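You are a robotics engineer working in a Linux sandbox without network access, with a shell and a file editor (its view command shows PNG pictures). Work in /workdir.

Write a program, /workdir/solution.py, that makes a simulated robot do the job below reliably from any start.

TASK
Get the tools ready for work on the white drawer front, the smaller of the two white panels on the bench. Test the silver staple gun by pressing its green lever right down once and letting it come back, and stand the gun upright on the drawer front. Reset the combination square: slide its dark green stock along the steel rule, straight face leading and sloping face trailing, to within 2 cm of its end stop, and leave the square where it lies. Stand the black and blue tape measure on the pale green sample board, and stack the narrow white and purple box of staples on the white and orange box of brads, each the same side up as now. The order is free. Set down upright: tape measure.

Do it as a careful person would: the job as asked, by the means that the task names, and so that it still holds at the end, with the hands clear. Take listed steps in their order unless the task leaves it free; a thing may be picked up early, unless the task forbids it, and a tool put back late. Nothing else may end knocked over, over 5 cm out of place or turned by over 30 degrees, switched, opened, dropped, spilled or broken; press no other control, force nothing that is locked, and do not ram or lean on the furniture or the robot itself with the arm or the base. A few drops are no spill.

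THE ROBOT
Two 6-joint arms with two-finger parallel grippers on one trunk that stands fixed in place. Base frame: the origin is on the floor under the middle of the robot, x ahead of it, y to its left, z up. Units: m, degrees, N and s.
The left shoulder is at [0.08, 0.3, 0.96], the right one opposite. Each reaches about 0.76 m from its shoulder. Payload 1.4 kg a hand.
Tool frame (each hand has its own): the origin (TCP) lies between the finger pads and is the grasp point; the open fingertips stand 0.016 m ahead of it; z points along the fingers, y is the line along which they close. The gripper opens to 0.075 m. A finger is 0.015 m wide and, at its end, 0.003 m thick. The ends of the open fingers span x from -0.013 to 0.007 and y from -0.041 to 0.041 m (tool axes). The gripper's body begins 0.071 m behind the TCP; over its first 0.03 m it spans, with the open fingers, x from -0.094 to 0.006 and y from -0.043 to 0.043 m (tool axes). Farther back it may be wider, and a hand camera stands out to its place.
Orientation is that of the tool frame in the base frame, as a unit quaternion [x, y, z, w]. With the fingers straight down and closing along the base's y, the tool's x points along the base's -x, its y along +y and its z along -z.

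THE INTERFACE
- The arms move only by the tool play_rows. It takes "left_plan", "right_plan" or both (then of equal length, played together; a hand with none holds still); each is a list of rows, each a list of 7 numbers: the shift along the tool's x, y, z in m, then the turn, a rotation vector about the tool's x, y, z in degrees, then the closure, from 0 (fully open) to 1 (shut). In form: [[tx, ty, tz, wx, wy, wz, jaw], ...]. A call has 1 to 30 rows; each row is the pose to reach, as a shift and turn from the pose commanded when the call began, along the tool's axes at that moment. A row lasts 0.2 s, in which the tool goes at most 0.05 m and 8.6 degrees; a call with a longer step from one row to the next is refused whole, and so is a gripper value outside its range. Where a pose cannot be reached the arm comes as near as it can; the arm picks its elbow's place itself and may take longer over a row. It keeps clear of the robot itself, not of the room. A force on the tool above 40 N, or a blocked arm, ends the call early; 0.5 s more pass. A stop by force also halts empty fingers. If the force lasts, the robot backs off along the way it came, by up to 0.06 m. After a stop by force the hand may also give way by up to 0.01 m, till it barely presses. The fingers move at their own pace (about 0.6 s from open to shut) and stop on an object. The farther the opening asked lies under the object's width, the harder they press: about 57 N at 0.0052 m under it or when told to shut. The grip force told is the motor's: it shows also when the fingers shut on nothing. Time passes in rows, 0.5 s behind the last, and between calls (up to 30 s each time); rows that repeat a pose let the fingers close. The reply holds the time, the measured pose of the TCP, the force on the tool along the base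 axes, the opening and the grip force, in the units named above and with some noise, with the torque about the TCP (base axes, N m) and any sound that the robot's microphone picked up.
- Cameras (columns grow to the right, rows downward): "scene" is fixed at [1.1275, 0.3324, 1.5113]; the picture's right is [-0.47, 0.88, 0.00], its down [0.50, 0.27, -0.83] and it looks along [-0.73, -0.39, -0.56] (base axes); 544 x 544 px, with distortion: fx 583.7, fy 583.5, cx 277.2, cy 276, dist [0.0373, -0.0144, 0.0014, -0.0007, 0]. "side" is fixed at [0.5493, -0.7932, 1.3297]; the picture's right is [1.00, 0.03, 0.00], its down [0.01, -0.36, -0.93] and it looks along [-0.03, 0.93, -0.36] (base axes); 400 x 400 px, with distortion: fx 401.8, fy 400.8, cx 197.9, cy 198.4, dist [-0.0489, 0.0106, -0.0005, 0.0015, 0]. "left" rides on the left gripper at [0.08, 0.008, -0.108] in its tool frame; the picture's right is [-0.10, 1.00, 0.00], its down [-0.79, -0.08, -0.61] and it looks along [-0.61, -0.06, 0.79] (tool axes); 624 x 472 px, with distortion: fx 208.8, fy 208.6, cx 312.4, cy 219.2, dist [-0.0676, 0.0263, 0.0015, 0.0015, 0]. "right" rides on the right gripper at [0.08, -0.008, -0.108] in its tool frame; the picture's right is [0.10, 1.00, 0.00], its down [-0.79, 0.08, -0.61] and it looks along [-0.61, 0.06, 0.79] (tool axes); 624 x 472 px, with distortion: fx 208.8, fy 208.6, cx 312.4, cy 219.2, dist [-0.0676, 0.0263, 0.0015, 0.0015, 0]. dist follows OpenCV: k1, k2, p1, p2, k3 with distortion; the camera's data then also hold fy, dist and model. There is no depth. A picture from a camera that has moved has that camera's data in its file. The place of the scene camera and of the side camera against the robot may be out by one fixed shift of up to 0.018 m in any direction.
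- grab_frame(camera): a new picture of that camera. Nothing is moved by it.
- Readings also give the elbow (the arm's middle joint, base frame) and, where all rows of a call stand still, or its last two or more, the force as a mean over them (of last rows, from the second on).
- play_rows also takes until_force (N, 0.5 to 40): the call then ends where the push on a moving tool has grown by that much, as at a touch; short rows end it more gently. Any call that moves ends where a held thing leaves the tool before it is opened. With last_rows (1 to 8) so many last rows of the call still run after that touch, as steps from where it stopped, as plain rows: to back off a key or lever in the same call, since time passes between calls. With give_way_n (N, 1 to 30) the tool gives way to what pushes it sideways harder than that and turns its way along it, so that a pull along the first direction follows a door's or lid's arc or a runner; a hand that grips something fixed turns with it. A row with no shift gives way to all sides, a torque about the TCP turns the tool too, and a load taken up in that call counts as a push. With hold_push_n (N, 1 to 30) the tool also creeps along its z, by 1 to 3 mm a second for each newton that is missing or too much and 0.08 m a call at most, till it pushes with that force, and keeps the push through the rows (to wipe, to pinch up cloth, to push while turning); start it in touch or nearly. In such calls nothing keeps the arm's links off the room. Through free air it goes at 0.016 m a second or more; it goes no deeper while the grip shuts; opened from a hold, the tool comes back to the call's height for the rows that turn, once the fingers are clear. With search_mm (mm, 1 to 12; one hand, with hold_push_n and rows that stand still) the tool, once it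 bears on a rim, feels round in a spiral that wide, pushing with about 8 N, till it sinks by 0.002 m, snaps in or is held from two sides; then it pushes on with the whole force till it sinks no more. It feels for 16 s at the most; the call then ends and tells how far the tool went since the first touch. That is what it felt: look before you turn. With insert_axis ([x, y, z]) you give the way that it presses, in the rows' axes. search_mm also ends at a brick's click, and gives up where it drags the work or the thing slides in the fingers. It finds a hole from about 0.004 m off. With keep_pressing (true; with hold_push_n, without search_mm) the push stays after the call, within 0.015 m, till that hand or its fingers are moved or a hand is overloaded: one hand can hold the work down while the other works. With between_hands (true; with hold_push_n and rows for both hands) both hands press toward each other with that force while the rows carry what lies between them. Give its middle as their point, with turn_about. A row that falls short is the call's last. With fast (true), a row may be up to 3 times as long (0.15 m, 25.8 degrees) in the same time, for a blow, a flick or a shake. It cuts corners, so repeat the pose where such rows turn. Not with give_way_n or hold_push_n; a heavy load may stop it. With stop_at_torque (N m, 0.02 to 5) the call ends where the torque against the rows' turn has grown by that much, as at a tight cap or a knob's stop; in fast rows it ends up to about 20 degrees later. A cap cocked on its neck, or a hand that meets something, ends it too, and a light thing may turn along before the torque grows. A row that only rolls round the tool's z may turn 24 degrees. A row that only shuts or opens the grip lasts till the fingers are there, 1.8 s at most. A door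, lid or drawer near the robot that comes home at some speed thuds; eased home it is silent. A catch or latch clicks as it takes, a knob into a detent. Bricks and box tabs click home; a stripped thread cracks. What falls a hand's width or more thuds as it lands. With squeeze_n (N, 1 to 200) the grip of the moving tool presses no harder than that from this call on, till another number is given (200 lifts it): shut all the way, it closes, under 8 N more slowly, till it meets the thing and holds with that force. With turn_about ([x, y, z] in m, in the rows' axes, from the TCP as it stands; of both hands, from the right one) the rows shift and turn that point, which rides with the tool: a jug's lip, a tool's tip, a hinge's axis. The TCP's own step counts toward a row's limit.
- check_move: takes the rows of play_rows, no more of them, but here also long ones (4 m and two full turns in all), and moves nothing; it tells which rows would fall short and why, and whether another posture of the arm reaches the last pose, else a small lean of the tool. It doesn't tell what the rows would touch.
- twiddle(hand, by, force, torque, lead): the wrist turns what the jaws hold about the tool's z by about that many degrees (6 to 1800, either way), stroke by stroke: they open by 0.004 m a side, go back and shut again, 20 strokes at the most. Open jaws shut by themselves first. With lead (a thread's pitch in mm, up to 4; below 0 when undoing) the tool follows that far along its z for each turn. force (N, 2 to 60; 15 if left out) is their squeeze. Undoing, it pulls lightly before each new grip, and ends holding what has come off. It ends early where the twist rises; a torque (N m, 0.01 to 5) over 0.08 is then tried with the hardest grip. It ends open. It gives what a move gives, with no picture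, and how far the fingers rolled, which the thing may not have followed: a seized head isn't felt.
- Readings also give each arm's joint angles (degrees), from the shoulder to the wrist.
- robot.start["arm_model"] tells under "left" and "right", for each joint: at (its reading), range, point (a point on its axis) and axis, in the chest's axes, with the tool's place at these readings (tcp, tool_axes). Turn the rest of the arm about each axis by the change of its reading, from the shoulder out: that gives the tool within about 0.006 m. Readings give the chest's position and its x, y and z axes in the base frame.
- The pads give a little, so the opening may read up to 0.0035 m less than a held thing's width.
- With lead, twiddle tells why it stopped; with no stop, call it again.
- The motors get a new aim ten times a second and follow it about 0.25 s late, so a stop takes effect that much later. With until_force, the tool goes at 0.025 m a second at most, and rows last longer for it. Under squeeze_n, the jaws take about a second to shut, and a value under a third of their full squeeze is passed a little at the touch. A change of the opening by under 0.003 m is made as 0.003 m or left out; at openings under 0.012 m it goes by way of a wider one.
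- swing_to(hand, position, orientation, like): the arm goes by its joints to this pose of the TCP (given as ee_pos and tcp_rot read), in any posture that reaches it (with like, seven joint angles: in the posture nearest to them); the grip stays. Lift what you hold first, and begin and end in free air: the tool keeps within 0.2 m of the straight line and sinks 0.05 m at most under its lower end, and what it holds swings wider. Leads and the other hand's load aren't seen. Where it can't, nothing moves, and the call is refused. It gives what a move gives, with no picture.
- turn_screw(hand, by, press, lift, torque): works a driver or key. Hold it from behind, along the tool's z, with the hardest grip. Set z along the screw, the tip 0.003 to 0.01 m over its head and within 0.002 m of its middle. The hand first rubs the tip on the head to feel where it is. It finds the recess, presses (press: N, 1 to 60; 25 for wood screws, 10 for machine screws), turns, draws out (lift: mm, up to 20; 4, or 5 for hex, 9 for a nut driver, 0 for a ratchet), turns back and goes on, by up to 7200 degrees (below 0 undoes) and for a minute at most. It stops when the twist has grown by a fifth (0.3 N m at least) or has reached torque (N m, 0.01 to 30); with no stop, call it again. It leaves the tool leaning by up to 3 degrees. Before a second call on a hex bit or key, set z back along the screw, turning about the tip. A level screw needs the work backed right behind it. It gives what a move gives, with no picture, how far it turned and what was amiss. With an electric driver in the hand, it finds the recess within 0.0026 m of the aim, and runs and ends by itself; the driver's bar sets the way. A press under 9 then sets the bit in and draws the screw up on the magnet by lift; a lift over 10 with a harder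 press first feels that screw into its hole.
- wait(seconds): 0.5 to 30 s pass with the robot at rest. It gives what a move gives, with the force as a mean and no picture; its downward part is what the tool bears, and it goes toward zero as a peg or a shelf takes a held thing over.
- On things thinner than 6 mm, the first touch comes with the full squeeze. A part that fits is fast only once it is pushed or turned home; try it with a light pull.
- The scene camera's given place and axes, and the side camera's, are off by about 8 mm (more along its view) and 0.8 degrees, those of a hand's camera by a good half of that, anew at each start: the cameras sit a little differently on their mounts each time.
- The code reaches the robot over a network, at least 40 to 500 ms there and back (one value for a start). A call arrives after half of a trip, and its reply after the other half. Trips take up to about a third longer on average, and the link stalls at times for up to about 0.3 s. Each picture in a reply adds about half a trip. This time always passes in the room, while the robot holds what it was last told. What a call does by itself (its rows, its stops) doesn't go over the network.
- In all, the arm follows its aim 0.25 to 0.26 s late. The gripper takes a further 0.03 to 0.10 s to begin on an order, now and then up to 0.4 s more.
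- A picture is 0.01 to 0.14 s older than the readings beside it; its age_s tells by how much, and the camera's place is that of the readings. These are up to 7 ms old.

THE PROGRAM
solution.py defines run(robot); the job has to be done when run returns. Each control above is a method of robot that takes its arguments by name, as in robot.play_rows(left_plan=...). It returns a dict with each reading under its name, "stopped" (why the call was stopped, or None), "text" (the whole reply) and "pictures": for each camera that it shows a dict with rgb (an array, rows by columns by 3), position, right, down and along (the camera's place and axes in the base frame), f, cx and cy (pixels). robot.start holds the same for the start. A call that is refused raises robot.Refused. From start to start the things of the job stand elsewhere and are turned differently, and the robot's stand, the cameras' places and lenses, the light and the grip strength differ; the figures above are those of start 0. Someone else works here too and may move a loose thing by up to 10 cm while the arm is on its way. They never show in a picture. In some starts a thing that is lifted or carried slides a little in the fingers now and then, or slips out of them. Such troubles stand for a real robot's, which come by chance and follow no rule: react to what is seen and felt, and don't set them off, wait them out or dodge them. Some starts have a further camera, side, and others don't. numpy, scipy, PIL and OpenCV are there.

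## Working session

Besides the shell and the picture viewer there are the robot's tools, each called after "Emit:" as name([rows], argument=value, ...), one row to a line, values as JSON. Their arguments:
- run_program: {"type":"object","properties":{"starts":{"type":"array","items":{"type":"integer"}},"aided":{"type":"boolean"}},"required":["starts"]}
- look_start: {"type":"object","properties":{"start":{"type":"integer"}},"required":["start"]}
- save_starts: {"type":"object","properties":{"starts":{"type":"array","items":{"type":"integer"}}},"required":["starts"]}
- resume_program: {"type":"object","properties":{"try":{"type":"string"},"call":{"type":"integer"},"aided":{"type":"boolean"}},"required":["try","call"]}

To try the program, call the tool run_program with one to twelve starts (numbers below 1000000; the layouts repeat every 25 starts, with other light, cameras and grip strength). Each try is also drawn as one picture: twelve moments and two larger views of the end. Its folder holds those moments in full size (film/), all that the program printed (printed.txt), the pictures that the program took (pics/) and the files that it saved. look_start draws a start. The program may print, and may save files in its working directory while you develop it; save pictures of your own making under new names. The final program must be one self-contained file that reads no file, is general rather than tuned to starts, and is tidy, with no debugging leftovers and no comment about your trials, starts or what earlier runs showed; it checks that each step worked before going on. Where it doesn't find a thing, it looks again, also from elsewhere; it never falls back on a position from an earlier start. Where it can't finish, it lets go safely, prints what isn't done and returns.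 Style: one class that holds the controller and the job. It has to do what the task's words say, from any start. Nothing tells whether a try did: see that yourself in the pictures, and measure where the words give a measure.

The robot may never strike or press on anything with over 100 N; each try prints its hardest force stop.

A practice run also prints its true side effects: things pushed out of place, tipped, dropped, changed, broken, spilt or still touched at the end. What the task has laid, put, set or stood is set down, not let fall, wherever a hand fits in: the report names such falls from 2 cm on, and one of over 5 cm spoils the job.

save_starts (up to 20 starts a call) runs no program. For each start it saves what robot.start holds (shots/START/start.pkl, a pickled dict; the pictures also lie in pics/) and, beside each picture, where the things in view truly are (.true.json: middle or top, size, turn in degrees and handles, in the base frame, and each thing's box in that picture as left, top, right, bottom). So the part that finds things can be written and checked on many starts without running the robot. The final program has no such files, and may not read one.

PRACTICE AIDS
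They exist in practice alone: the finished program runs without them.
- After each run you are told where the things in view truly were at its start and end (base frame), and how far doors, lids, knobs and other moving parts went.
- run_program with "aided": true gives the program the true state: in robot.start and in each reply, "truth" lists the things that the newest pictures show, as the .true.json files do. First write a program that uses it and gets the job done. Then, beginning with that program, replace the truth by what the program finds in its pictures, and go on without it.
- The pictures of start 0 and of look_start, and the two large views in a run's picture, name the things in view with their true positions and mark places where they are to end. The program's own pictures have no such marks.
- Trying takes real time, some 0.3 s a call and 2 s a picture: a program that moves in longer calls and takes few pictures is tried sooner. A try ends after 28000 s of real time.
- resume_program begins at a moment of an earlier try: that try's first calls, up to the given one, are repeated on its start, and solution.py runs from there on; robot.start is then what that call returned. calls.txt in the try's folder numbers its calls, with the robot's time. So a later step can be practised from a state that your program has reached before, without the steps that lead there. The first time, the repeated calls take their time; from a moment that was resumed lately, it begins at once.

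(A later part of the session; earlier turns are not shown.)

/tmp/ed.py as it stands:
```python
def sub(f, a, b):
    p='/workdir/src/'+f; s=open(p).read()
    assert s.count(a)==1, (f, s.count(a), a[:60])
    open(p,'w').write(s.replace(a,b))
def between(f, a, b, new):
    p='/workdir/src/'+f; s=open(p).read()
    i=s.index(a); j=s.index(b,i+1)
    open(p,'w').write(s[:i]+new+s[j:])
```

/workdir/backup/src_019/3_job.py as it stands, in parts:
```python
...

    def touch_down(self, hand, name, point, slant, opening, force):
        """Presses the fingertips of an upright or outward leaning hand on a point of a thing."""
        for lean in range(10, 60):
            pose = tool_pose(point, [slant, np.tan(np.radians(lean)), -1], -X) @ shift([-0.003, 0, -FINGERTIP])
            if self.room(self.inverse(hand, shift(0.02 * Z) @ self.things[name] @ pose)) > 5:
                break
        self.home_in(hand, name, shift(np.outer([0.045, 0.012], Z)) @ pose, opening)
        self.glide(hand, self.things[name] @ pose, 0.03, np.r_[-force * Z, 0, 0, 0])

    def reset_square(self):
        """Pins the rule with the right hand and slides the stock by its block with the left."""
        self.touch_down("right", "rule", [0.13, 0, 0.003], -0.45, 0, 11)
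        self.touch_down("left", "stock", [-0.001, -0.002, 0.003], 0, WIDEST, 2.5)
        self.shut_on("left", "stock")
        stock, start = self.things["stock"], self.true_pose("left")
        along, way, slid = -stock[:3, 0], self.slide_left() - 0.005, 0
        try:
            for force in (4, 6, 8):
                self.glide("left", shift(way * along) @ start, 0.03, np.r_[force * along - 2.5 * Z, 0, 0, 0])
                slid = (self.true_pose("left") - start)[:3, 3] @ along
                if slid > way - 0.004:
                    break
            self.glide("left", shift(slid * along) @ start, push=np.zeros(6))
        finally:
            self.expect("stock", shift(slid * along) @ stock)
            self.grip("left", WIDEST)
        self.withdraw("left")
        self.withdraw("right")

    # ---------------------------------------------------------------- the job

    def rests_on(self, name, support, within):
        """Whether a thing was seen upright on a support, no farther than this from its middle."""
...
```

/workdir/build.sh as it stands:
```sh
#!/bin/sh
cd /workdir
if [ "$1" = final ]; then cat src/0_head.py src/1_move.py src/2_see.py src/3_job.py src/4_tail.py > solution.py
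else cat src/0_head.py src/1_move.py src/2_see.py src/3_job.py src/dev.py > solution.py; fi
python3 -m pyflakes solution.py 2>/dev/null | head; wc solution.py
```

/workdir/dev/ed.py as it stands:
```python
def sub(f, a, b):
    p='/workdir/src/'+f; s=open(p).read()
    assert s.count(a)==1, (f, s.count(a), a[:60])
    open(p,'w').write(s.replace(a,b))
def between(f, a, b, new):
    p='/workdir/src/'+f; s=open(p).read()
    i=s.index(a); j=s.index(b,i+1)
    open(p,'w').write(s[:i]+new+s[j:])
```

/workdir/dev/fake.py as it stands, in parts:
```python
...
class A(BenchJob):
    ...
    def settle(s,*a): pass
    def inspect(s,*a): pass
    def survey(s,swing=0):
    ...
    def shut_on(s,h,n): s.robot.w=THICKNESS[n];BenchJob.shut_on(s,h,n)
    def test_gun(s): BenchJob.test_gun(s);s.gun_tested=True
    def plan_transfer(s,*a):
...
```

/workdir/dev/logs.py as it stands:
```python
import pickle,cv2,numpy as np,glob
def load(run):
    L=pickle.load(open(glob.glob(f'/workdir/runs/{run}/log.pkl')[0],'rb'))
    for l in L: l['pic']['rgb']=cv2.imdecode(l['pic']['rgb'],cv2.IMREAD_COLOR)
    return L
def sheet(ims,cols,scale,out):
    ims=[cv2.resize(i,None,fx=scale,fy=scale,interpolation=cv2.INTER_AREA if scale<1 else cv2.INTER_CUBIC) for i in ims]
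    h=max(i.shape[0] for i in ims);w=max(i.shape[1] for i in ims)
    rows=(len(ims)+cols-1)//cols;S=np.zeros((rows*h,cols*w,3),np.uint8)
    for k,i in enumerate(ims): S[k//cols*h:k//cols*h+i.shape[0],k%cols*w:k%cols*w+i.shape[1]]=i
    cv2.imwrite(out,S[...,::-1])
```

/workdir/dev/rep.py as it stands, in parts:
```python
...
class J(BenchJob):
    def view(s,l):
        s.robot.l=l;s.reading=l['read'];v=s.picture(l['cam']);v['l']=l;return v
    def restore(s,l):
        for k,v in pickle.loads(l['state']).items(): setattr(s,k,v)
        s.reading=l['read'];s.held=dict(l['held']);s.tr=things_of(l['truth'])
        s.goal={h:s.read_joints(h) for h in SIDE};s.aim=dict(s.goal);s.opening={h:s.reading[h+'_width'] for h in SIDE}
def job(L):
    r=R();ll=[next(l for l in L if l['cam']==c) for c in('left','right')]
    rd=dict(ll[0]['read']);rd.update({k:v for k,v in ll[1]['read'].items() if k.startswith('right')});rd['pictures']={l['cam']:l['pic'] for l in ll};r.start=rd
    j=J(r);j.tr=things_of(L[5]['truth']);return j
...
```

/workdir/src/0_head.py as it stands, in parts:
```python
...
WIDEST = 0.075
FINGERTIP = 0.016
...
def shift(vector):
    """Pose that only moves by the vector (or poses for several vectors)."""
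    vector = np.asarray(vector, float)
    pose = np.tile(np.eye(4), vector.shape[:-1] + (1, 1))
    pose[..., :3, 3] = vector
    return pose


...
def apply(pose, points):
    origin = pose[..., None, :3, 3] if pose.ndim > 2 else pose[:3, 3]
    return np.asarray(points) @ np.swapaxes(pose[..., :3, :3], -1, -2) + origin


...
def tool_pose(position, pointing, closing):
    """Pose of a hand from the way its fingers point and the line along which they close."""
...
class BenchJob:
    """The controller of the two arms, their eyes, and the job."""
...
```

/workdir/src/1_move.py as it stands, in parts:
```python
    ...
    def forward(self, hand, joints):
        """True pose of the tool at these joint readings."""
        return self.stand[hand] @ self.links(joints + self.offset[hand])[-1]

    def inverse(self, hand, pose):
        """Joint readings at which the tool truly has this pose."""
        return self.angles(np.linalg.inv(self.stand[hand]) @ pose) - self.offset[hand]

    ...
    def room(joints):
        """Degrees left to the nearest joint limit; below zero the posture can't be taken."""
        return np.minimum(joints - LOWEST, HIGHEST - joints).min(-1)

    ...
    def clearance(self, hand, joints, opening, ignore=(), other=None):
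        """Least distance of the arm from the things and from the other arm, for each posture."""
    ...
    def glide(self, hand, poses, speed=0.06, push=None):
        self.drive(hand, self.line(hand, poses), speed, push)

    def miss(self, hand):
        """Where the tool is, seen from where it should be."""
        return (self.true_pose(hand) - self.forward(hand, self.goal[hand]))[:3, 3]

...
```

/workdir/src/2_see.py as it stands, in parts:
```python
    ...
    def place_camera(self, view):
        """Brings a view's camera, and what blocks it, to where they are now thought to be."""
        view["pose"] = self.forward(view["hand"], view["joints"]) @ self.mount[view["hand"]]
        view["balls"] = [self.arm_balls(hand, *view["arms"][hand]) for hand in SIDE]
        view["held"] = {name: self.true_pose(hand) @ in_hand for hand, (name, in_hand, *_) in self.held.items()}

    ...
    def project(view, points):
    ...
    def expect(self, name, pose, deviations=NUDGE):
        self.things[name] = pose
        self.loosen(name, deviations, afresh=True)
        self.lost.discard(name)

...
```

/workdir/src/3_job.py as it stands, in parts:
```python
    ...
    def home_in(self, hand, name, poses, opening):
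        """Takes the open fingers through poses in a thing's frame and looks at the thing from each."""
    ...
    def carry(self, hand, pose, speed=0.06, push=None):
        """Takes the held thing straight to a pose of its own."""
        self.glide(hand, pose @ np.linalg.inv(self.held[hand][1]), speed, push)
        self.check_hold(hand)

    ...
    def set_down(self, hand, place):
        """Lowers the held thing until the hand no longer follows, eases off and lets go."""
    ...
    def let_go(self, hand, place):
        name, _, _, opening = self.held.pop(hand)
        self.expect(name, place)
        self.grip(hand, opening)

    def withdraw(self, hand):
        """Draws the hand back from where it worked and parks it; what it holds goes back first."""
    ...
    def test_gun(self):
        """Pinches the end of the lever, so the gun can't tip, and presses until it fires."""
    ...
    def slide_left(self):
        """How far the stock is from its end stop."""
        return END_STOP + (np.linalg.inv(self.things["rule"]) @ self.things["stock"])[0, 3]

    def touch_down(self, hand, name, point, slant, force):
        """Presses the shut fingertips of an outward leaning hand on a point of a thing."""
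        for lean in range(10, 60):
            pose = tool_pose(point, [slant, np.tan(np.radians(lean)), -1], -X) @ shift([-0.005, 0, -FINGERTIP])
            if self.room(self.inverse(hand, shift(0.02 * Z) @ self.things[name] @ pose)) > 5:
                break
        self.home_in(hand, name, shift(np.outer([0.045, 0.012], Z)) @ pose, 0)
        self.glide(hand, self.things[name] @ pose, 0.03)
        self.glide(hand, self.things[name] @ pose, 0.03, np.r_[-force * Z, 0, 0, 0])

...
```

```bash
cd /workdir/dev; python3 - <<'E'
from rep import *
L=load('022_start28');j=job(L);ims=[]
idx=[i for i,l in enumerate(L) if ':' not in l['tag']];print(idx)
for i in (idx[0],idx[2],idx[8],idx[1],idx[3],idx[9]):
    l=L[i];j.restore(l);v=j.view(l);j.place_camera(v)
    u=j.project(v,apply(j.tr['stock'],[.025,0,.008])).astype(int)
    ims.append(cv2.getRectSubPix(v['rgb'],(110,90),(float(u[0]),float(u[1]))))
sheet(ims,3,5,'/workdir/view/a.png')
E
```

```text
[4, 5, 6, 7, 10, 11, 12, 13, 16, 17, 18, 19]
```

View /workdir/view/a.png

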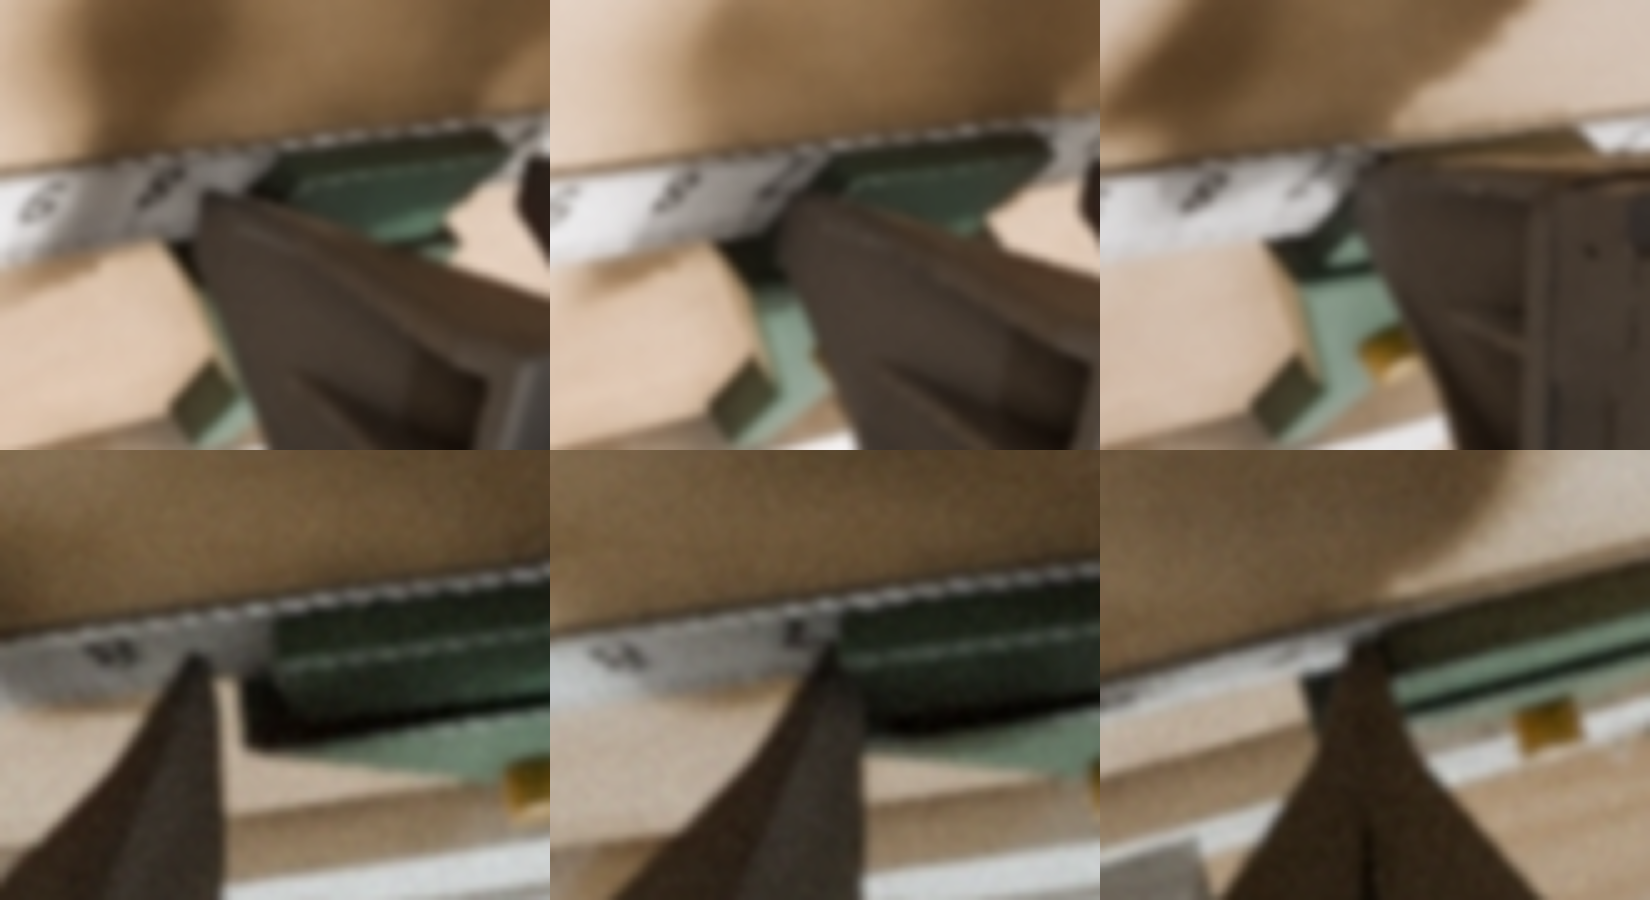

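```bash
cd /workdir; sed -n '/def touch_down/,/def rests_on/p' runs/017_start3/solution.py | head -40
```

```text
(no output)
```

```bash
cd /workdir; sed -n '/def slide_left/,/def rests_on/p' runs/017_start3/solution.py | head -42
```

```text
    def slide_left(self):
        """How far the stock is from its end stop."""
        return END_STOP + (np.linalg.inv(self.things["rule"]) @ self.things["stock"])[0, 3]

    def reset_square(self):
        """Pins the rule with the right hand and draws the stock along with a finger of the left."""
        for lean in range(10, 60):
            pin = tool_pose([0.13, 0, 0.003], [-0.45, np.tan(np.radians(lean)), -1], -X) @ shift([-0.003, 0, -FINGERTIP])
            if self.room(self.inverse("right", shift(0.02 * Z) @ self.things["rule"] @ pin)) > 5:
                break
        for lean in range(10, 60):
            hook = (shift([0.040, 0, 0.003]) @ turn(Y, 10) @ tool_pose([0, 0, 0], np.tan(np.radians(lean)) * Y - Z, -X)
                    @ shift([-0.003, WIDEST / 2, -FINGERTIP]))
            if self.room(self.inverse("left", shift(0.02 * Z) @ self.things["stock"] @ hook)) > 5:
                break
        self.home_in("right", "rule", shift(np.outer([0.04, 0.008], Z)) @ pin, 0)
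        self.glide("right", self.things["rule"] @ pin, push=np.r_[-11 * Z, 0, 0, 0])
        self.home_in("left", "stock", shift(np.outer([0.04, 0.008], Z)) @ hook, WIDEST)
        stock, way, weight = self.things["stock"], self.slide_left() - 0.006, np.r_[-2.5 * Z, 0, 0, 0]
        self.glide("left", stock @ hook, push=weight)
        self.glide("left", stock @ shift(-0.012 * X) @ hook, push=weight - np.r_[5 * stock[:3, 0], 0, 0, 0])
        self.glide("left", stock @ shift(-(way + 0.014) * X) @ hook, 0.03)
        self.expect("stock", stock @ shift(-way * X))
        self.glide("left", stock @ shift(-(way + 0.004) * X) @ hook, push=np.zeros(6))
        self.withdraw("left")
        self.glide("right", self.things["rule"] @ pin, push=np.zeros(6))
        self.withdraw("right")

    # ---------------------------------------------------------------- the job

    def rests_on(self, name, support, within):
```

```bash
cd /workdir/dev; python3 - <<'E'
from ed import *
between('3_job.py','    def touch_down(','    # -------','''    def touch_down(self, hand, name, point, slant, opening, force):
        """Presses a fingertip of an outward leaning hand on a point of a thing."""
        for lean in range(10, 60):
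            pose = (tool_pose(point, [slant, np.tan(np.radians(lean)), -1], -X)
                    @ shift([-0.005, opening / 2, -FINGERTIP]))
            if self.room(self.inverse(hand, shift(0.02 * Z) @ self.things[name] @ pose)) > 5:
                break
        self.home_in(hand, name, shift(np.outer([0.045, 0.012], Z)) @ pose, opening)
        self.glide(hand, self.things[name] @ pose, 0.03, np.r_[-force * Z, 0, 0, 0])

    def reset_square(self):
        """Pins the rule with the right hand and draws the stock along with a finger of the left."""
        self.touch_down("right", "rule", [0.13, 0, 0.003], -0.45, 0, 11)
        self.touch_down("left", "stock", [0.038, -0.006, 0.003], -0.2, WIDEST, 3)
        stock, way, slid = self.things["stock"], self.slide_left() - 0.006, 0
        start, along, gap = self.forward("left", self.goal["left"]), -stock[:3, 0], 0.013
        try:
            for part, force in ((0, 4), (0.3, 5), (0.7, 5), (1, 5), (1, 6), (1, 7), (1, 8)):
                self.glide("left", shift((gap + part * way) * along) @ start, 0.03,
                           np.r_[force * along - 3 * Z, 0, 0, 0])
                if self.miss("left")[2] > 0.005:
                    raise RuntimeError("the finger rode up over the stock")
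                slid = part * way + self.miss("left") @ along
                if slid > way - 0.003:
                    break
            self.glide("left", shift((slid + 0.008) * along) @ start, push=np.zeros(6))
        finally:
            self.expect("stock", shift(slid * along) @ stock)
        self.withdraw("left")
        self.withdraw("right")

''')
s=open('fake.py').read().replace("def inspect(s,*a): pass","def inspect(s,*a): return True\n    def set_down(s,h,p): s.carry(h,p);s.let_go(h,p)")
s=s.replace("    def test_gun(s)","    def let_go(s,h,p):\n        if s.held[h][0]=='gun': print('   gun at',(np.linalg.inv(s.things['front'])@p)[:2,3],round(float(s.clearance(h,s.goal[h],.036,('gun','front'))),3))\n        BenchJob.let_go(s,h,p)\n    def test_gun(s)")
open('fake.py','w').write(s)
E
cd ..; sh build.sh; cd dev; (python3 fake.py 0 1 2 3 4 5 6 7 8 9 10 11 12 > /tmp/a.txt 2>&1 & python3 fake.py 13 14 15 16 17 18 19 20 21 22 23 24 > /tmp/b.txt 2>&1; wait); cat /tmp/a.txt /tmp/b.txt | grep -v "rows\|are ready" | awk '/==/{printf "\n%s", $3; next} {printf " |%s", $0}' | tr -s ' ' | sed 's/ open / o/g; s/ cost / /g; s/ right / R /g; s/ left / L /g' | cut -c1-260
```

```text
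 1382  8954 76305 solution.py

0 | gun at [ 0.05 -0.004] 0.019 | tape board R [1.8] tilt -22 o0.07 h 0.035 turn -15 lift 0.042 | staples brads R [1.6] tilt -30 o0.07 h 0.018 turn 8 lift 0.045
1 | gun at [-0.05 0.004] 0.026 | tape board R [1.3] tilt -22 o0.07 h 0.037 turn 0 lift 0.027 | staples brads R [1.1] tilt -8 o0.07 h 0.021 turn -19 lift 0.045
2 | gun at [ 0.075 -0.004] 0.014 | tape board R [1.3] tilt -22 o0.07 h 0.037 turn 0 lift 0.027 | staples brads R [2.0] tilt 0 o0.07 h 0.025 turn -29 lift 0.045
3 | gun at [ 0.05 -0.004] 0.026 | tape board R [1.2] tilt 30 o0.07 h 0.037 turn -17 lift 0.027 | staples brads R [2.0] tilt 22 o0.07 h 0.019 turn 61 lift 0.045
4 | gun at [ 0.075 -0.004] 0.008 | tape board R [1.6] tilt -30 o0.07 h 0.037 turn -15 lift 0.027 | staples board L [inf, 6.0] tilt 22 o0.07 h 0.019 turn -8 lift 0.015 | staples brads R [1.7] tilt 0 o0.07 h 0.021 turn -30 lift 0.045
5 | gun at [-0.05 0.004] 0.03 | tape board R [1.7] tilt 22 o0.07 h 0.035 turn -7 lift 0.042 | staples brads L [2.6] tilt -38 o0.07 h 0.020 turn -52 lift 0.045
6 | gun at [ 0.075 -0.004] 0.022 | tape board R [1.3] tilt -22 o0.07 h 0.037 turn -6 lift 0.027 | staples brads R [1.4] tilt 22 o0.07 h 0.019 turn -20 lift 0.045
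7 | gun at [-0.05 0.004] 0.033 | tape board R [2.2] tilt 30 o0.07 h 0.035 turn -40 lift 0.042 | staples brads R [4.4] tilt 15 o0.07 h 0.021 turn -15 lift 0.045
8 | gun at [ 0.05 -0.004] 0.046 | tape board L [1.7] tilt -53 o0.07 h 0.034 turn 8 lift 0.027 | staples brads R [2.1] tilt -30 o0.07 h 0.018 turn 40 lift 0.045
9 | gun at [-0.05 0.004] 0.045 | tape board R [1.8] tilt 22 o0.07 h 0.035 turn -14 lift 0.042 | staples board L [inf, 12.2] tilt 15 o0.07 h 0.025 turn -56 lift 0.030 | staples brads R [1.3] tilt 15 o0.07 h 0.020 turn 60 lift 0.045
10 | gun at [ 0.075 -0.004] 0.028 | tape board R [1.6] tilt 15 o0.07 h 0.035 turn -26 lift 0.042 | staples brads R [1.1] tilt 22 o0.07 h 0.019 turn 4 lift 0.045
11 | gun at [ 0.075 -0.004] 0.009 | tape board R [1.5] tilt -15 o0.07 h 0.037 turn -15 lift 0.042 | staples brads R [0.6] tilt 8 o0.07 h 0.021 turn -23 lift 0.045
12 | gun at [ 0.075 -0.004] 0.018 | tape board R [1.8] tilt -22 o0.07 h 0.035 turn -15 lift 0.042 | staples brads R [2.2] tilt -38 o0.07 h 0.020 turn 21 lift 0.045
13 | gun at [-0.05 0.004] 0.02 | tape board R [1.5] tilt -15 o0.07 h 0.037 turn -15 lift 0.042 | staples brads R [1.6] tilt -15 o0.07 h 0.020 turn -96 lift 0.045
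14 | gun at [ 0.05 -0.004] 0.036 | tape board R [1.7] tilt 22 o0.07 h 0.035 turn -10 lift 0.042 | staples brads R [1.7] tilt -30 o0.07 h 0.020 turn -37 lift 0.045
15 | gun at [-0.05 0.004] 0.03 | tape board R [1.5] tilt -15 o0.07 h 0.037 turn -15 lift 0.042 | staples brads R [2.2] tilt -22 o0.07 h 0.019 turn -64 lift 0.045
16 | gun at [ 0.075 -0.004] 0.014 | tape board R [1.3] tilt -22 o0.07 h 0.037 turn 0 lift 0.027 | staples brads R [6.5, 11.7] tilt 15 o0.07 h 0.025 turn -11 lift 0.045
17 | gun at [ 0.05 -0.004] 0.039 | tape board R [0.9] tilt -22 o0.07 h 0.035 turn -14 lift 0.027 | staples brads R [3.3] tilt -45 o0.057 h 0.019 turn 4 lift 0.045
18 | gun at [ 0.05 -0.004] 0.044 | tape board R [4.9, 9.0] tilt 22 o0.07 h 0.045 turn -21 lift 0.042 | staples board L [inf, 11.1] tilt 38 o0.057 h 0.023 turn -29 lift 0.015 | staples brads R [1.0] tilt 0 o0.07 h 0.021 turn 30 lift 0.045
19 | gun at [ 0.05 -0.004] 0.044 | tape board R [0.7] tilt 22 o0.07 h 0.035 turn 9 lift 0.027 | staples brads R [2.2] tilt 30 o0.07 h 0.022 turn -4 lift 0.045
20 | gun at [ 0.05 -0.004] 0.041 | tape board R [1.7] tilt -30 o0.07 h 0.045 turn 3 lift 0.027 | staples brads R [2.4] tilt 30 o0.07 h 0.018 turn 68 lift 0.045
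21 | gun at [ 0.05 -0.004] 0.035 | tape board R [1.3] tilt 30 o0.07 h 0.037 turn -7 lift 0.027 | staples brads L [2.4] tilt 38 o0.07 h 0.020 turn -36 lift 0.045
22 | gun at [ 0.05 -0.004] 0.04 | tape board R [1.8] tilt -22 o0.07 h 0.035 turn -15 lift 0.042 | staples brads R [2.3] tilt 38 o0.07 h 0.020 turn 30 lift 0.045
23 | gun at [-0.075 0.004] 0.016 | tape board R [1.3] tilt -22 o0.07 h 0.037 turn 0 lift 0.027 | staples brads R [2.9] tilt -22 o0.057 h 0.023 turn 3 lift 0.045
24 | gun at [ 0.075 -0.004] 0.024 | tape board R [1.7] tilt -15 o0.07 h 0.035 turn -34 lift 0.042 | staples brads R [1.2] tilt -15 o0.07 h 0.020 turn 43 lift 0.045
```

Emit:
run_program(starts=[41,54,53,59,68,57,61,67], aided=true)

```text
start 41: the program ran to its end; ended at 358 s after 211 calls; force stops 0; side effects: none; picture: runs/023_start41/film.png
truly, at the start (base frame, m): staple gun lever middle [0.53, -0.175, 0.985], turned to -0.0 degrees (shut 0.0, open 18.0); staple gun middle [0.53, -0.15, 0.942], turned -90.0 degrees; drawer front middle [0.7, 0.0, 0.889], turned -90.0 degrees; tape measure middle [0.43, -0.09, 0.913], turned -90.0 degrees; painted sample board middle [0.53, -0.185, 0.886], turned -90.0 degrees; square stock middle [0.559, 0.091, 0.888], slid to 0.08 (shut 0.0, open 0.18); staple box middle [0.477, 0.063, 0.892], turned 101.0 degrees; brad box middle [0.43, -0.21, 0.895], turned -90.0 degrees; combination square middle [0.52, 0.08, 0.881], turned -90.0 degrees; lamp lead connector middle [0.675, -0.345, 0.884], turned -90.0 degrees; lamp lead middle [0.68, -0.405, 0.883]; lamp lead splice middle [0.68, -0.48, 0.883], turned -90.0 degrees
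truly, at the end (base frame, m): staple gun lever middle [0.687, -0.099, 0.984], turned to -0.0 degrees (shut 0.0, open 18.0); staple gun middle [0.688, -0.074, 0.941], turned -92.0 degrees; drawer front middle [0.7, 0.0, 0.889], turned -90.0 degrees; tape measure middle [0.529, -0.187, 0.925], turned -105.0 degrees; painted sample board middle [0.53, -0.184, 0.886], turned -90.0 degrees; square stock middle [0.56, 0.171, 0.888], slid to 0.0 (shut 0.0, open 0.18); staple box middle [0.428, -0.209, 0.922], turned 75.0 degrees; brad box middle [0.43, -0.21, 0.895], turned -90.0 degrees; combination square middle [0.521, 0.081, 0.881], turned -90.0 degrees; lamp lead connector middle [0.675, -0.345, 0.884], turned -90.0 degrees; impact driver direction switch middle [0.744, -0.386, 1.122], turned to -24.0 degrees (shut -24.0, open 24.0); lamp lead middle [0.68, -0.405, 0.883]
truly, parts that move: staple gun lever turns from 0 (shut) to 18 (open) degrees: -0 at the start, -0 to 18 on the way, -0 at the end; square stock slides from 0 (shut) to 180 (open) mm: 80 at the start, -0 to 80 on the way, 0 at the end; impact driver direction switch turns from -24 (shut) to 24 (open) degrees: -24 at the start, -24 to -24 on the way, -24 at the end; impact driver trigger slides from 0 (shut) to 8 (open) mm: -0 at the start, -0 to -0 on the way, -0 at the end; impact driver battery left release key turns from 0 (shut) to 8 (open) degrees: -0 at the start, -0 to -0 on the way, -0 at the end; third hinge screw slides from 0 (shut) to 12 (open) mm: 0 at the start, 0 to 0 on the way, 0 at the end; impact driver chuck turns from 0 (shut) to 360 (open) degrees: 0 at the start, 0 to 0 on the way, 0 at the end; fourth hinge screw slides from 0 (shut) to 12 (open) mm: 12 at the start, 12 to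 12 on the way, 12 at the end
The tools are ready.

start 54: the program ran to its end; ended at 389 s after 228 calls; force stops 0; side effects: none; picture: runs/023_start54/film.png
truly, at the start (base frame, m): staple gun lever middle [0.58, -0.225, 0.985], turned to -0.0 degrees (shut 0.0, open 18.0); staple gun middle [0.58, -0.2, 0.942], turned -90.0 degrees; drawer front middle [0.75, -0.05, 0.889], turned -90.0 degrees; tape measure middle [0.48, -0.14, 0.913], turned -90.0 degrees; painted sample board middle [0.58, -0.235, 0.886], turned -90.0 degrees; square stock middle [0.609, 0.041, 0.888], slid to 0.08 (shut 0.0, open 0.18); staple box middle [0.506, 0.1, 0.892], turned -52.0 degrees; brad box middle [0.48, -0.26, 0.895], turned -90.0 degrees; combination square middle [0.57, 0.03, 0.881], turned -90.0 degrees; lamp lead connector middle [0.725, -0.395, 0.884], turned -90.0 degrees; lamp lead middle [0.73, -0.455, 0.883]; lamp lead splice middle [0.73, -0.53, 0.883], turned -90.0 degrees
truly, at the end (base frame, m): staple gun lever middle [0.74, -0.148, 0.984], turned to -0.0 degrees (shut 0.0, open 18.0); staple gun middle [0.74, -0.123, 0.941], turned -90.0 degrees; drawer front middle [0.75, -0.05, 0.889], turned -90.0 degrees; tape measure middle [0.579, -0.198, 0.925], turned -105.0 degrees; painted sample board middle [0.58, -0.234, 0.886], turned -90.0 degrees; square stock middle [0.611, 0.119, 0.888], slid to 0.0015 (shut 0.0, open 0.18); staple box middle [0.477, -0.261, 0.922], turned -105.0 degrees; brad box middle [0.48, -0.26, 0.895], turned -90.0 degrees; combination square middle [0.571, 0.031, 0.881], turned -91.0 degrees
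truly, parts that move: staple gun lever turns from 0 (shut) to 18 (open) degrees: -0 at the start, -0 to 17.8 on the way, -0 at the end; square stock slides from 0 (shut) to 180 (open) mm: 80 at the start, 1.5 to 80 on the way, 1.5 at the end; impact driver direction switch turns from -24 (shut) to 24 (open) degrees: -24 at the start, -24 to -24 on the way, -24 at the end; impact driver trigger slides from 0 (shut) to 8 (open) mm: -0 at the start, -0 to -0 on the way, -0 at the end; impact driver battery left release key turns from 0 (shut) to 8 (open) degrees: -0 at the start, -0 to -0 on the way, -0 at the end; fourth hinge screw slides from 0 (shut) to 12 (open) mm: 12 at the start, 12 to 12 on the way, 12 at the end; third hinge screw slides from 0 (shut) to 12 (open) mm: 0 at the start, 0 to 0 on the way, 0 at the end; hinge adjusting screw slides from 0 (shut) to 4 (open) mm: 0 at the start, 0 to 0 on the way, 0 at the end
The tools are ready.

start 53: the program ran to its end; ended at 412 s after 245 calls; force stops 0; side effects: none; picture: runs/023_start53/film.png
truly, at the start (base frame, m): staple gun lever middle [0.58, -0.225, 0.985], turned to -0.0 degrees (shut 0.0, open 18.0); staple gun middle [0.58, -0.2, 0.942], turned -90.0 degrees; drawer front middle [0.75, -0.05, 0.889], turned -90.0 degrees; tape measure middle [0.485, -0.096, 0.913], turned 92.0 degrees; painted sample board middle [0.58, -0.235, 0.886], turned -90.0 degrees; square stock middle [0.609, 0.041, 0.888], slid to 0.08 (shut 0.0, open 0.18); staple box middle [0.497, 0.0, 0.892], turned 14.0 degrees; brad box middle [0.48, -0.26, 0.895], turned -90.0 degrees; combination square middle [0.57, 0.03, 0.881], turned -90.0 degrees; lamp lead connector middle [0.725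, -0.395, 0.884], turned -90.0 degrees; lamp lead middle [0.73, -0.455, 0.883]; lamp lead splice middle [0.73, -0.53, 0.883], turned -90.0 degrees
truly, at the end (base frame, m): staple gun lever middle [0.737, -0.125, 0.984], turned to -0.0 degrees (shut 0.0, open 18.0); staple gun middle [0.737, -0.1, 0.941], turned -89.0 degrees; drawer front middle [0.75, -0.05, 0.889], turned -90.0 degrees; tape measure middle [0.581, -0.235, 0.925], turned 74.0 degrees; painted sample board middle [0.58, -0.234, 0.886], turned -90.0 degrees; square stock middle [0.609, 0.118, 0.888], slid to 0.0039 (shut 0.0, open 0.18); staple box middle [0.48, -0.26, 0.922], turned 75.0 degrees; brad box middle [0.48, -0.26, 0.895], turned -90.0 degrees; combination square middle [0.57, 0.031, 0.881], turned -90.0 degrees
truly, parts that move: staple gun lever turns from 0 (shut) to 18 (open) degrees: -0 at the start, -0 to 17.8 on the way, -0 at the end; square stock slides from 0 (shut) to 180 (open) mm: 80 at the start, 3.9 to 80 on the way, 3.9 at the end; impact driver direction switch turns from -24 (shut) to 24 (open) degrees: -24 at the start, -24 to -24 on the way, -24 at the end; impact driver trigger slides from 0 (shut) to 8 (open) mm: -0 at the start, -0 to -0 on the way, -0 at the end; impact driver battery left release key turns from 0 (shut) to 8 (open) degrees: -0 at the start, -0 to -0 on the way, -0 at the end; impact driver chuck turns from 0 (shut) to 360 (open) degrees: 0 at the start, 0 to 0 on the way, 0 at the end; cordless drill battery right release key turns from 0 (shut) to 8 (open) degrees: -0 at the start, -0 to -0 on the way, -0 at the end
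Trying to reset the square: the finger rode up over the stock.
The tools are ready.

start 59: the program ran to its end; ended at 394 s after 228 calls; force stops 0; side effects: none; picture: runs/023_start59/film.png
truly, at the start (base frame, m): staple gun lever middle [0.53, -0.125, 0.985], turned to -0.0 degrees (shut 0.0, open 18.0); staple gun middle [0.53, -0.1, 0.942], turned -90.0 degrees; drawer front middle [0.716, -0.018, 0.889], turned 92.0 degrees; tape measure middle [0.415, -0.06, 0.913], turned 89.0 degrees; painted sample board middle [0.53, -0.135, 0.886], turned -90.0 degrees; square stock middle [0.559, 0.141, 0.888], slid to 0.08 (shut 0.0, open 0.18); staple box middle [0.483, 0.123, 0.892], turned 86.0 degrees; brad box middle [0.43, -0.16, 0.895], turned -90.0 degrees; combination square middle [0.52, 0.13, 0.881], turned -90.0 degrees; lamp lead connector middle [0.675, -0.295, 0.884], turned -90.0 degrees; lamp lead middle [0.68, -0.355, 0.883]; lamp lead splice middle [0.68, -0.43, 0.883], turned -90.0 degrees; cross-head screwdriver middle [0.52, -0.695, 0.895], turned -90.0 degrees; lamp lead middle [0.68, -0.505, 0.883]
truly, at the end (base frame, m): staple gun lever middle [0.708, -0.088, 0.984], turned to -0.0 degrees (shut 0.0, open 18.0); staple gun middle [0.707, -0.063, 0.941], turned -87.0 degrees; drawer front middle [0.716, -0.018, 0.889], turned 92.0 degrees; tape measure middle [0.53, -0.135, 0.925], turned 60.0 degrees; painted sample board middle [0.53, -0.134, 0.886], turned -90.0 degrees; square stock middle [0.559, 0.218, 0.888], slid to 0.0031 (shut 0.0, open 0.18); staple box middle [0.432, -0.157, 0.922], turned 89.0 degrees; brad box middle [0.43, -0.16, 0.895], turned -90.0 degrees; combination square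 middle [0.52, 0.13, 0.881], turned -90.0 degrees; lamp lead connector middle [0.675, -0.295, 0.884], turned -90.0 degrees; impact driver direction switch middle [0.744, -0.336, 1.122], turned to -24.0 degrees (shut -24.0, open 24.0); lamp lead middle [0.68, -0.355, 0.883]; lamp lead splice middle [0.68, -0.43, 0.883], turned -90.0 degrees
truly, parts that move: staple gun lever turns from 0 (shut) to 18 (open) degrees: -0 at the start, -0 to 17.3 on the way, -0 at the end; square stock slides from 0 (shut) to 180 (open) mm: 80 at the start, 3.1 to 80 on the way, 3.1 at the end; impact driver direction switch turns from -24 (shut) to 24 (open) degrees: -24 at the start, -24 to -24 on the way, -24 at the end; impact driver trigger slides from 0 (shut) to 8 (open) mm: -0 at the start, -0 to -0 on the way, -0 at the end; impact driver battery left release key turns from 0 (shut) to 8 (open) degrees: -0 at the start, -0 to -0 on the way, -0 at the end; fourth hinge screw slides from 0 (shut) to 12 (open) mm: 12 at the start, 12 to 12 on the way, 12 at the end; third hinge screw slides from 0 (shut) to 12 (open) mm: 0 at the start, 0 to 0 on the way, 0 at the end; cordless drill battery right release key turns from 0 (shut) to 8 (open) degrees: -0 at the start, -0 to -0 on the way, -0 at the end
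The tools are ready.

start 68: the program ran to its end; ended at 363 s after 215 calls; force stops 0; side effects: none; picture: runs/023_start68/film.png
truly, at the start (base frame, m): staple gun lever middle [0.53, -0.175, 0.985], turned to -0.0 degrees (shut 0.0, open 18.0); staple gun middle [0.53, -0.15, 0.942], turned -90.0 degrees; drawer front middle [0.7, 0.0, 0.889], turned -90.0 degrees; tape measure middle [0.421, 0.045, 0.913], turned 81.0 degrees; painted sample board middle [0.53, -0.185, 0.886], turned -90.0 degrees; square stock middle [0.559, 0.091, 0.888], slid to 0.08 (shut 0.0, open 0.18); staple box middle [0.476, 0.076, 0.892], turned -91.0 degrees; brad box middle [0.43, -0.21, 0.895], turned -90.0 degrees; combination square middle [0.52, 0.08, 0.881], turned -90.0 degrees; lamp lead connector middle [0.675, -0.345, 0.884], turned -90.0 degrees; lamp lead middle [0.68, -0.405, 0.883]; lamp lead splice middle [0.68, -0.48, 0.883], turned -90.0 degrees
truly, at the end (base frame, m): staple gun lever middle [0.689, -0.074, 0.984], turned to -0.0 degrees (shut 0.0, open 18.0); staple gun middle [0.689, -0.049, 0.941], turned -90.0 degrees; drawer front middle [0.7, 0.0, 0.889], turned -90.0 degrees; tape measure middle [0.526, -0.187, 0.925], turned 75.0 degrees; painted sample board middle [0.53, -0.184, 0.886], turned -90.0 degrees; square stock middle [0.561, 0.169, 0.888], slid to 0.0031 (shut 0.0, open 0.18); staple box middle [0.431, -0.211, 0.922], turned -90.0 degrees; brad box middle [0.43, -0.21, 0.895], turned -90.0 degrees; combination square middle [0.522, 0.081, 0.881], turned -90.0 degrees; lamp lead connector middle [0.675, -0.345, 0.884], turned -90.0 degrees; lamp lead middle [0.68, -0.405, 0.883]
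truly, parts that move: staple gun lever turns from 0 (shut) to 18 (open) degrees: -0 at the start, -0 to 17.2 on the way, -0 at the end; square stock slides from 0 (shut) to 180 (open) mm: 80 at the start, 3.1 to 80 on the way, 3.1 at the end; impact driver direction switch turns from -24 (shut) to 24 (open) degrees: -24 at the start, -24 to -24 on the way, -24 at the end; impact driver trigger slides from 0 (shut) to 8 (open) mm: -0 at the start, -0 to -0 on the way, -0 at the end; impact driver battery left release key turns from 0 (shut) to 8 (open) degrees: -0 at the start, -0 to -0 on the way, -0 at the end; fourth hinge screw slides from 0 (shut) to 12 (open) mm: 12 at the start, 12 to 12 on the way, 12 at the end; third hinge screw slides from 0 (shut) to 12 (open) mm: 0 at the start, 0 to 0 on the way, 0 at the end; impact driver chuck turns from 0 (shut) to 360 (open) degrees: 0 at the start, 0 to 0 on the way, 0 at the end
The tools are ready.

start 57: the program ran to its end; ended at 406 s after 242 calls; force stops 0; side effects: none; picture: runs/023_start57/film.png
truly, at the start (base frame, m): staple gun lever middle [0.58, -0.175, 0.985], turned to -0.0 degrees (shut 0.0, open 18.0); staple gun middle [0.58, -0.15, 0.942], turned -90.0 degrees; drawer front middle [0.748, -0.012, 0.889], turned 91.0 degrees; tape measure middle [0.466, -0.075, 0.913], turned 85.0 degrees; painted sample board middle [0.58, -0.185, 0.886], turned -90.0 degrees; square stock middle [0.609, 0.091, 0.888], slid to 0.08 (shut 0.0, open 0.18); staple box middle [0.512, 0.029, 0.892], turned 105.0 degrees; brad box middle [0.48, -0.21, 0.895], turned -90.0 degrees; combination square middle [0.57, 0.08, 0.881], turned -90.0 degrees; lamp lead connector middle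 [0.725, -0.345, 0.884], turned -90.0 degrees; lamp lead middle [0.73, -0.405, 0.883]; lamp lead splice middle [0.73, -0.48, 0.883], turned -90.0 degrees; lamp lead middle [0.73, -0.555, 0.883]; cross-head screwdriver middle [0.57, -0.745, 0.895], turned -90.0 degrees; impact driver battery middle [0.83, -0.38, 0.905], turned 10.0 degrees
truly, at the end (base frame, m): staple gun lever middle [0.742, -0.087, 0.984], turned to -0.0 degrees (shut 0.0, open 18.0); staple gun middle [0.741, -0.062, 0.941], turned -89.0 degrees; drawer front middle [0.748, -0.012, 0.889], turned 91.0 degrees; tape measure middle [0.574, -0.188, 0.925], turned 45.0 degrees; painted sample board middle [0.58, -0.184, 0.886], turned -90.0 degrees; square stock middle [0.607, 0.169, 0.888], slid to 0.0027 (shut 0.0, open 0.18); staple box middle [0.479, -0.212, 0.922], turned 91.0 degrees; brad box middle [0.48, -0.21, 0.895], turned -90.0 degrees; combination square middle [0.569, 0.081, 0.881], turned -89.0 degrees
truly, parts that move: staple gun lever turns from 0 (shut) to 18 (open) degrees: -0 at the start, -0 to 18 on the way, -0 at the end; square stock slides from 0 (shut) to 180 (open) mm: 80 at the start, 2.7 to 80 on the way, 2.7 at the end; impact driver direction switch turns from -24 (shut) to 24 (open) degrees: -24 at the start, -24 to -24 on the way, -24 at the end; impact driver trigger slides from 0 (shut) to 8 (open) mm: -0 at the start, -0 to -0 on the way, -0 at the end; impact driver battery left release key turns from 0 (shut) to 8 (open) degrees: -0 at the start, -0 to -0 on the way, -0 at the end; fourth hinge screw slides from 0 (shut) to 12 (open) mm: 12 at the start, 12 to 12 on the way, 12 at the end; third hinge screw slides from 0 (shut) to 12 (open) mm: 0 at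 the start, 0 to 0 on the way, 0 at the end; cordless drill battery right release key turns from 0 (shut) to 8 (open) degrees: -0 at the start, -0 to -0 on the way, -0 at the end
Trying to reset the square: the finger rode up over the stock.
The tools are ready.

start 61: the program ran to its end; ended at 346 s after 205 calls; force stops 0; side effects: none; picture: runs/023_start61/film.png
truly, at the start (base frame, m): staple gun lever middle [0.53, -0.225, 0.985], turned to -0.0 degrees (shut 0.0, open 18.0); staple gun middle [0.53, -0.2, 0.942], turned -90.0 degrees; drawer front middle [0.7, -0.05, 0.889], turned -90.0 degrees; tape measure middle [0.43, -0.14, 0.913], turned -90.0 degrees; painted sample board middle [0.53, -0.235, 0.886], turned -90.0 degrees; square stock middle [0.559, 0.041, 0.888], slid to 0.08 (shut 0.0, open 0.18); staple box middle [0.446, 0.008, 0.892], turned 113.0 degrees; brad box middle [0.43, -0.26, 0.895], turned -90.0 degrees; combination square middle [0.52, 0.03, 0.881], turned -90.0 degrees; lamp lead connector middle [0.675, -0.395, 0.884], turned -90.0 degrees; lamp lead middle [0.68, -0.455, 0.883]; lamp lead splice middle [0.68, -0.53, 0.883], turned -90.0 degrees
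truly, at the end (base frame, m): staple gun lever middle [0.689, -0.15, 0.984], turned to -0.0 degrees (shut 0.0, open 18.0); staple gun middle [0.689, -0.125, 0.941], turned -90.0 degrees; drawer front middle [0.7, -0.05, 0.889], turned -90.0 degrees; tape measure middle [0.528, -0.236, 0.925], turned -105.0 degrees; painted sample board middle [0.53, -0.234, 0.886], turned -90.0 degrees; square stock middle [0.562, 0.121, 0.888], slid to 0.0 (shut 0.0, open 0.18); staple box middle [0.43, -0.262, 0.922], turned 89.0 degrees; brad box middle [0.43, -0.26, 0.895], turned -90.0 degrees; combination square middle [0.522, 0.031, 0.881], turned -91.0 degrees; lamp lead connector middle [0.675, -0.395, 0.884], turned -90.0 degrees; impact driver direction switch middle [0.744, -0.436, 1.122], turned to -24.0 degrees (shut -24.0, open 24.0)
truly, parts that move: staple gun lever turns from 0 (shut) to 18 (open) degrees: -0 at the start, -0 to 18 on the way, -0 at the end; square stock slides from 0 (shut) to 180 (open) mm: 80 at the start, -0 to 80 on the way, 0 at the end; impact driver direction switch turns from -24 (shut) to 24 (open) degrees: -24 at the start, -24 to -24 on the way, -24 at the end; impact driver battery left release key turns from 0 (shut) to 8 (open) degrees: -0 at the start, -0 to -0 on the way, -0 at the end; impact driver trigger slides from 0 (shut) to 8 (open) mm: -0 at the start, -0 to -0 on the way, -0 at the end; fourth hinge screw slides from 0 (shut) to 12 (open) mm: 12 at the start, 12 to 12 on the way, 12 at the end; third hinge screw slides from 0 (shut) to 12 (open) mm: 0 at the start, 0 to 0 on the way, 0 at the end; impact driver chuck turns from 0 (shut) to 360 (open) degrees: 0 at the start, 0 to 0 on the way, 0 at the end
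The tools are ready.

start 67: the program ran to its end; ended at 453 s after 268 calls; force stops 0; side effects: none; picture: runs/023_start67/film.png
truly, at the start (base frame, m): staple gun lever middle [0.53, -0.175, 0.985], turned to -0.0 degrees (shut 0.0, open 18.0); staple gun middle [0.53, -0.15, 0.942], turned -90.0 degrees; drawer front middle [0.7, 0.0, 0.889], turned -90.0 degrees; tape measure middle [0.417, -0.041, 0.913], turned -91.0 degrees; painted sample board middle [0.53, -0.185, 0.886], turned -90.0 degrees; square stock middle [0.559, 0.091, 0.888], slid to 0.08 (shut 0.0, open 0.18); staple box middle [0.471, 0.139, 0.892], turned -94.0 degrees; brad box middle [0.43, -0.21, 0.895], turned -90.0 degrees; combination square middle [0.52, 0.08, 0.881], turned -90.0 degrees; lamp lead connector middle [0.675, -0.345, 0.884], turned -90.0 degrees; lamp lead middle [0.68, -0.405, 0.883]; lamp lead splice middle [0.68, -0.48, 0.883], turned -90.0 degrees
truly, at the end (base frame, m): staple gun lever middle [0.691, -0.075, 0.984], turned to -0.0 degrees (shut 0.0, open 18.0); staple gun middle [0.691, -0.05, 0.941], turned -91.0 degrees; drawer front middle [0.7, 0.0, 0.889], turned -90.0 degrees; tape measure middle [0.528, -0.183, 0.925], turned -105.0 degrees; painted sample board middle [0.53, -0.184, 0.886], turned -90.0 degrees; square stock middle [0.559, 0.165, 0.888], slid to 0.0062 (shut 0.0, open 0.18); staple box middle [0.429, -0.214, 0.922], turned -90.0 degrees; brad box middle [0.43, -0.21, 0.895], turned -90.0 degrees; combination square middle [0.52, 0.081, 0.881], turned -90.0 degrees; lamp lead connector middle [0.675, -0.345, 0.884], turned -90.0 degrees; impact driver direction switch middle [0.744, -0.386, 1.122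], turned to -24.0 degrees (shut -24.0, open 24.0); lamp lead middle [0.68, -0.405, 0.883]
truly, parts that move: staple gun lever turns from 0 (shut) to 18 (open) degrees: -0 at the start, -0 to 18 on the way, -0 at the end; square stock slides from 0 (shut) to 180 (open) mm: 80 at the start, 6.2 to 80.1 on the way, 6.2 at the end; impact driver direction switch turns from -24 (shut) to 24 (open) degrees: -24 at the start, -24 to -24 on the way, -24 at the end; impact driver trigger slides from 0 (shut) to 8 (open) mm: -0 at the start, -0 to -0 on the way, -0 at the end; impact driver battery left release key turns from 0 (shut) to 8 (open) degrees: -0 at the start, -0 to -0 on the way, -0 at the end; fourth hinge screw slides from 0 (shut) to 12 (open) mm: 12 at the start, 12 to 12 on the way, 12 at the end; third hinge screw slides from 0 (shut) to 12 (open) mm: 0 at the start, 0 to 0 on the way, 0 at the end; hinge adjusting screw slides from 0 (shut) to 4 (open) mm: 0 at the start, 0 to 0 on the way, 0 at the end
Trying to stack the staples on the brads: the staples isn't where it was.
Trying to reset the square: the finger rode up over the stock.
The tools are ready.
```

```bash
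cd /workdir; ls; ls runs | tail -20; wc -l src/*; cat build.sh
```

```text
backup
build.sh
dev
pics
runs
shots
solution.py
src
src_aided
start0
view
018_start4
019_start28
019_start29
019_start30
019_start32
019_start34
019_start41
019_start42
019_start43
020_start29
021_start28
022_start28
023_start41
023_start53
023_start54
023_start57
023_start59
023_start61
023_start67
023_start68
  183 src/0_head.py
  284 src/1_move.py
  443 src/2_see.py
  366 src/3_job.py
    4 src/4_tail.py
  106 src/dev.py
 1386 total
#!/bin/sh
cd /workdir
if [ "$1" = final ]; then cat src/0_head.py src/1_move.py src/2_see.py src/3_job.py src/4_tail.py > solution.py
else cat src/0_head.py src/1_move.py src/2_see.py src/3_job.py src/dev.py > solution.py; fi
python3 -m pyflakes solution.py 2>/dev/null | head; wc solution.py
```

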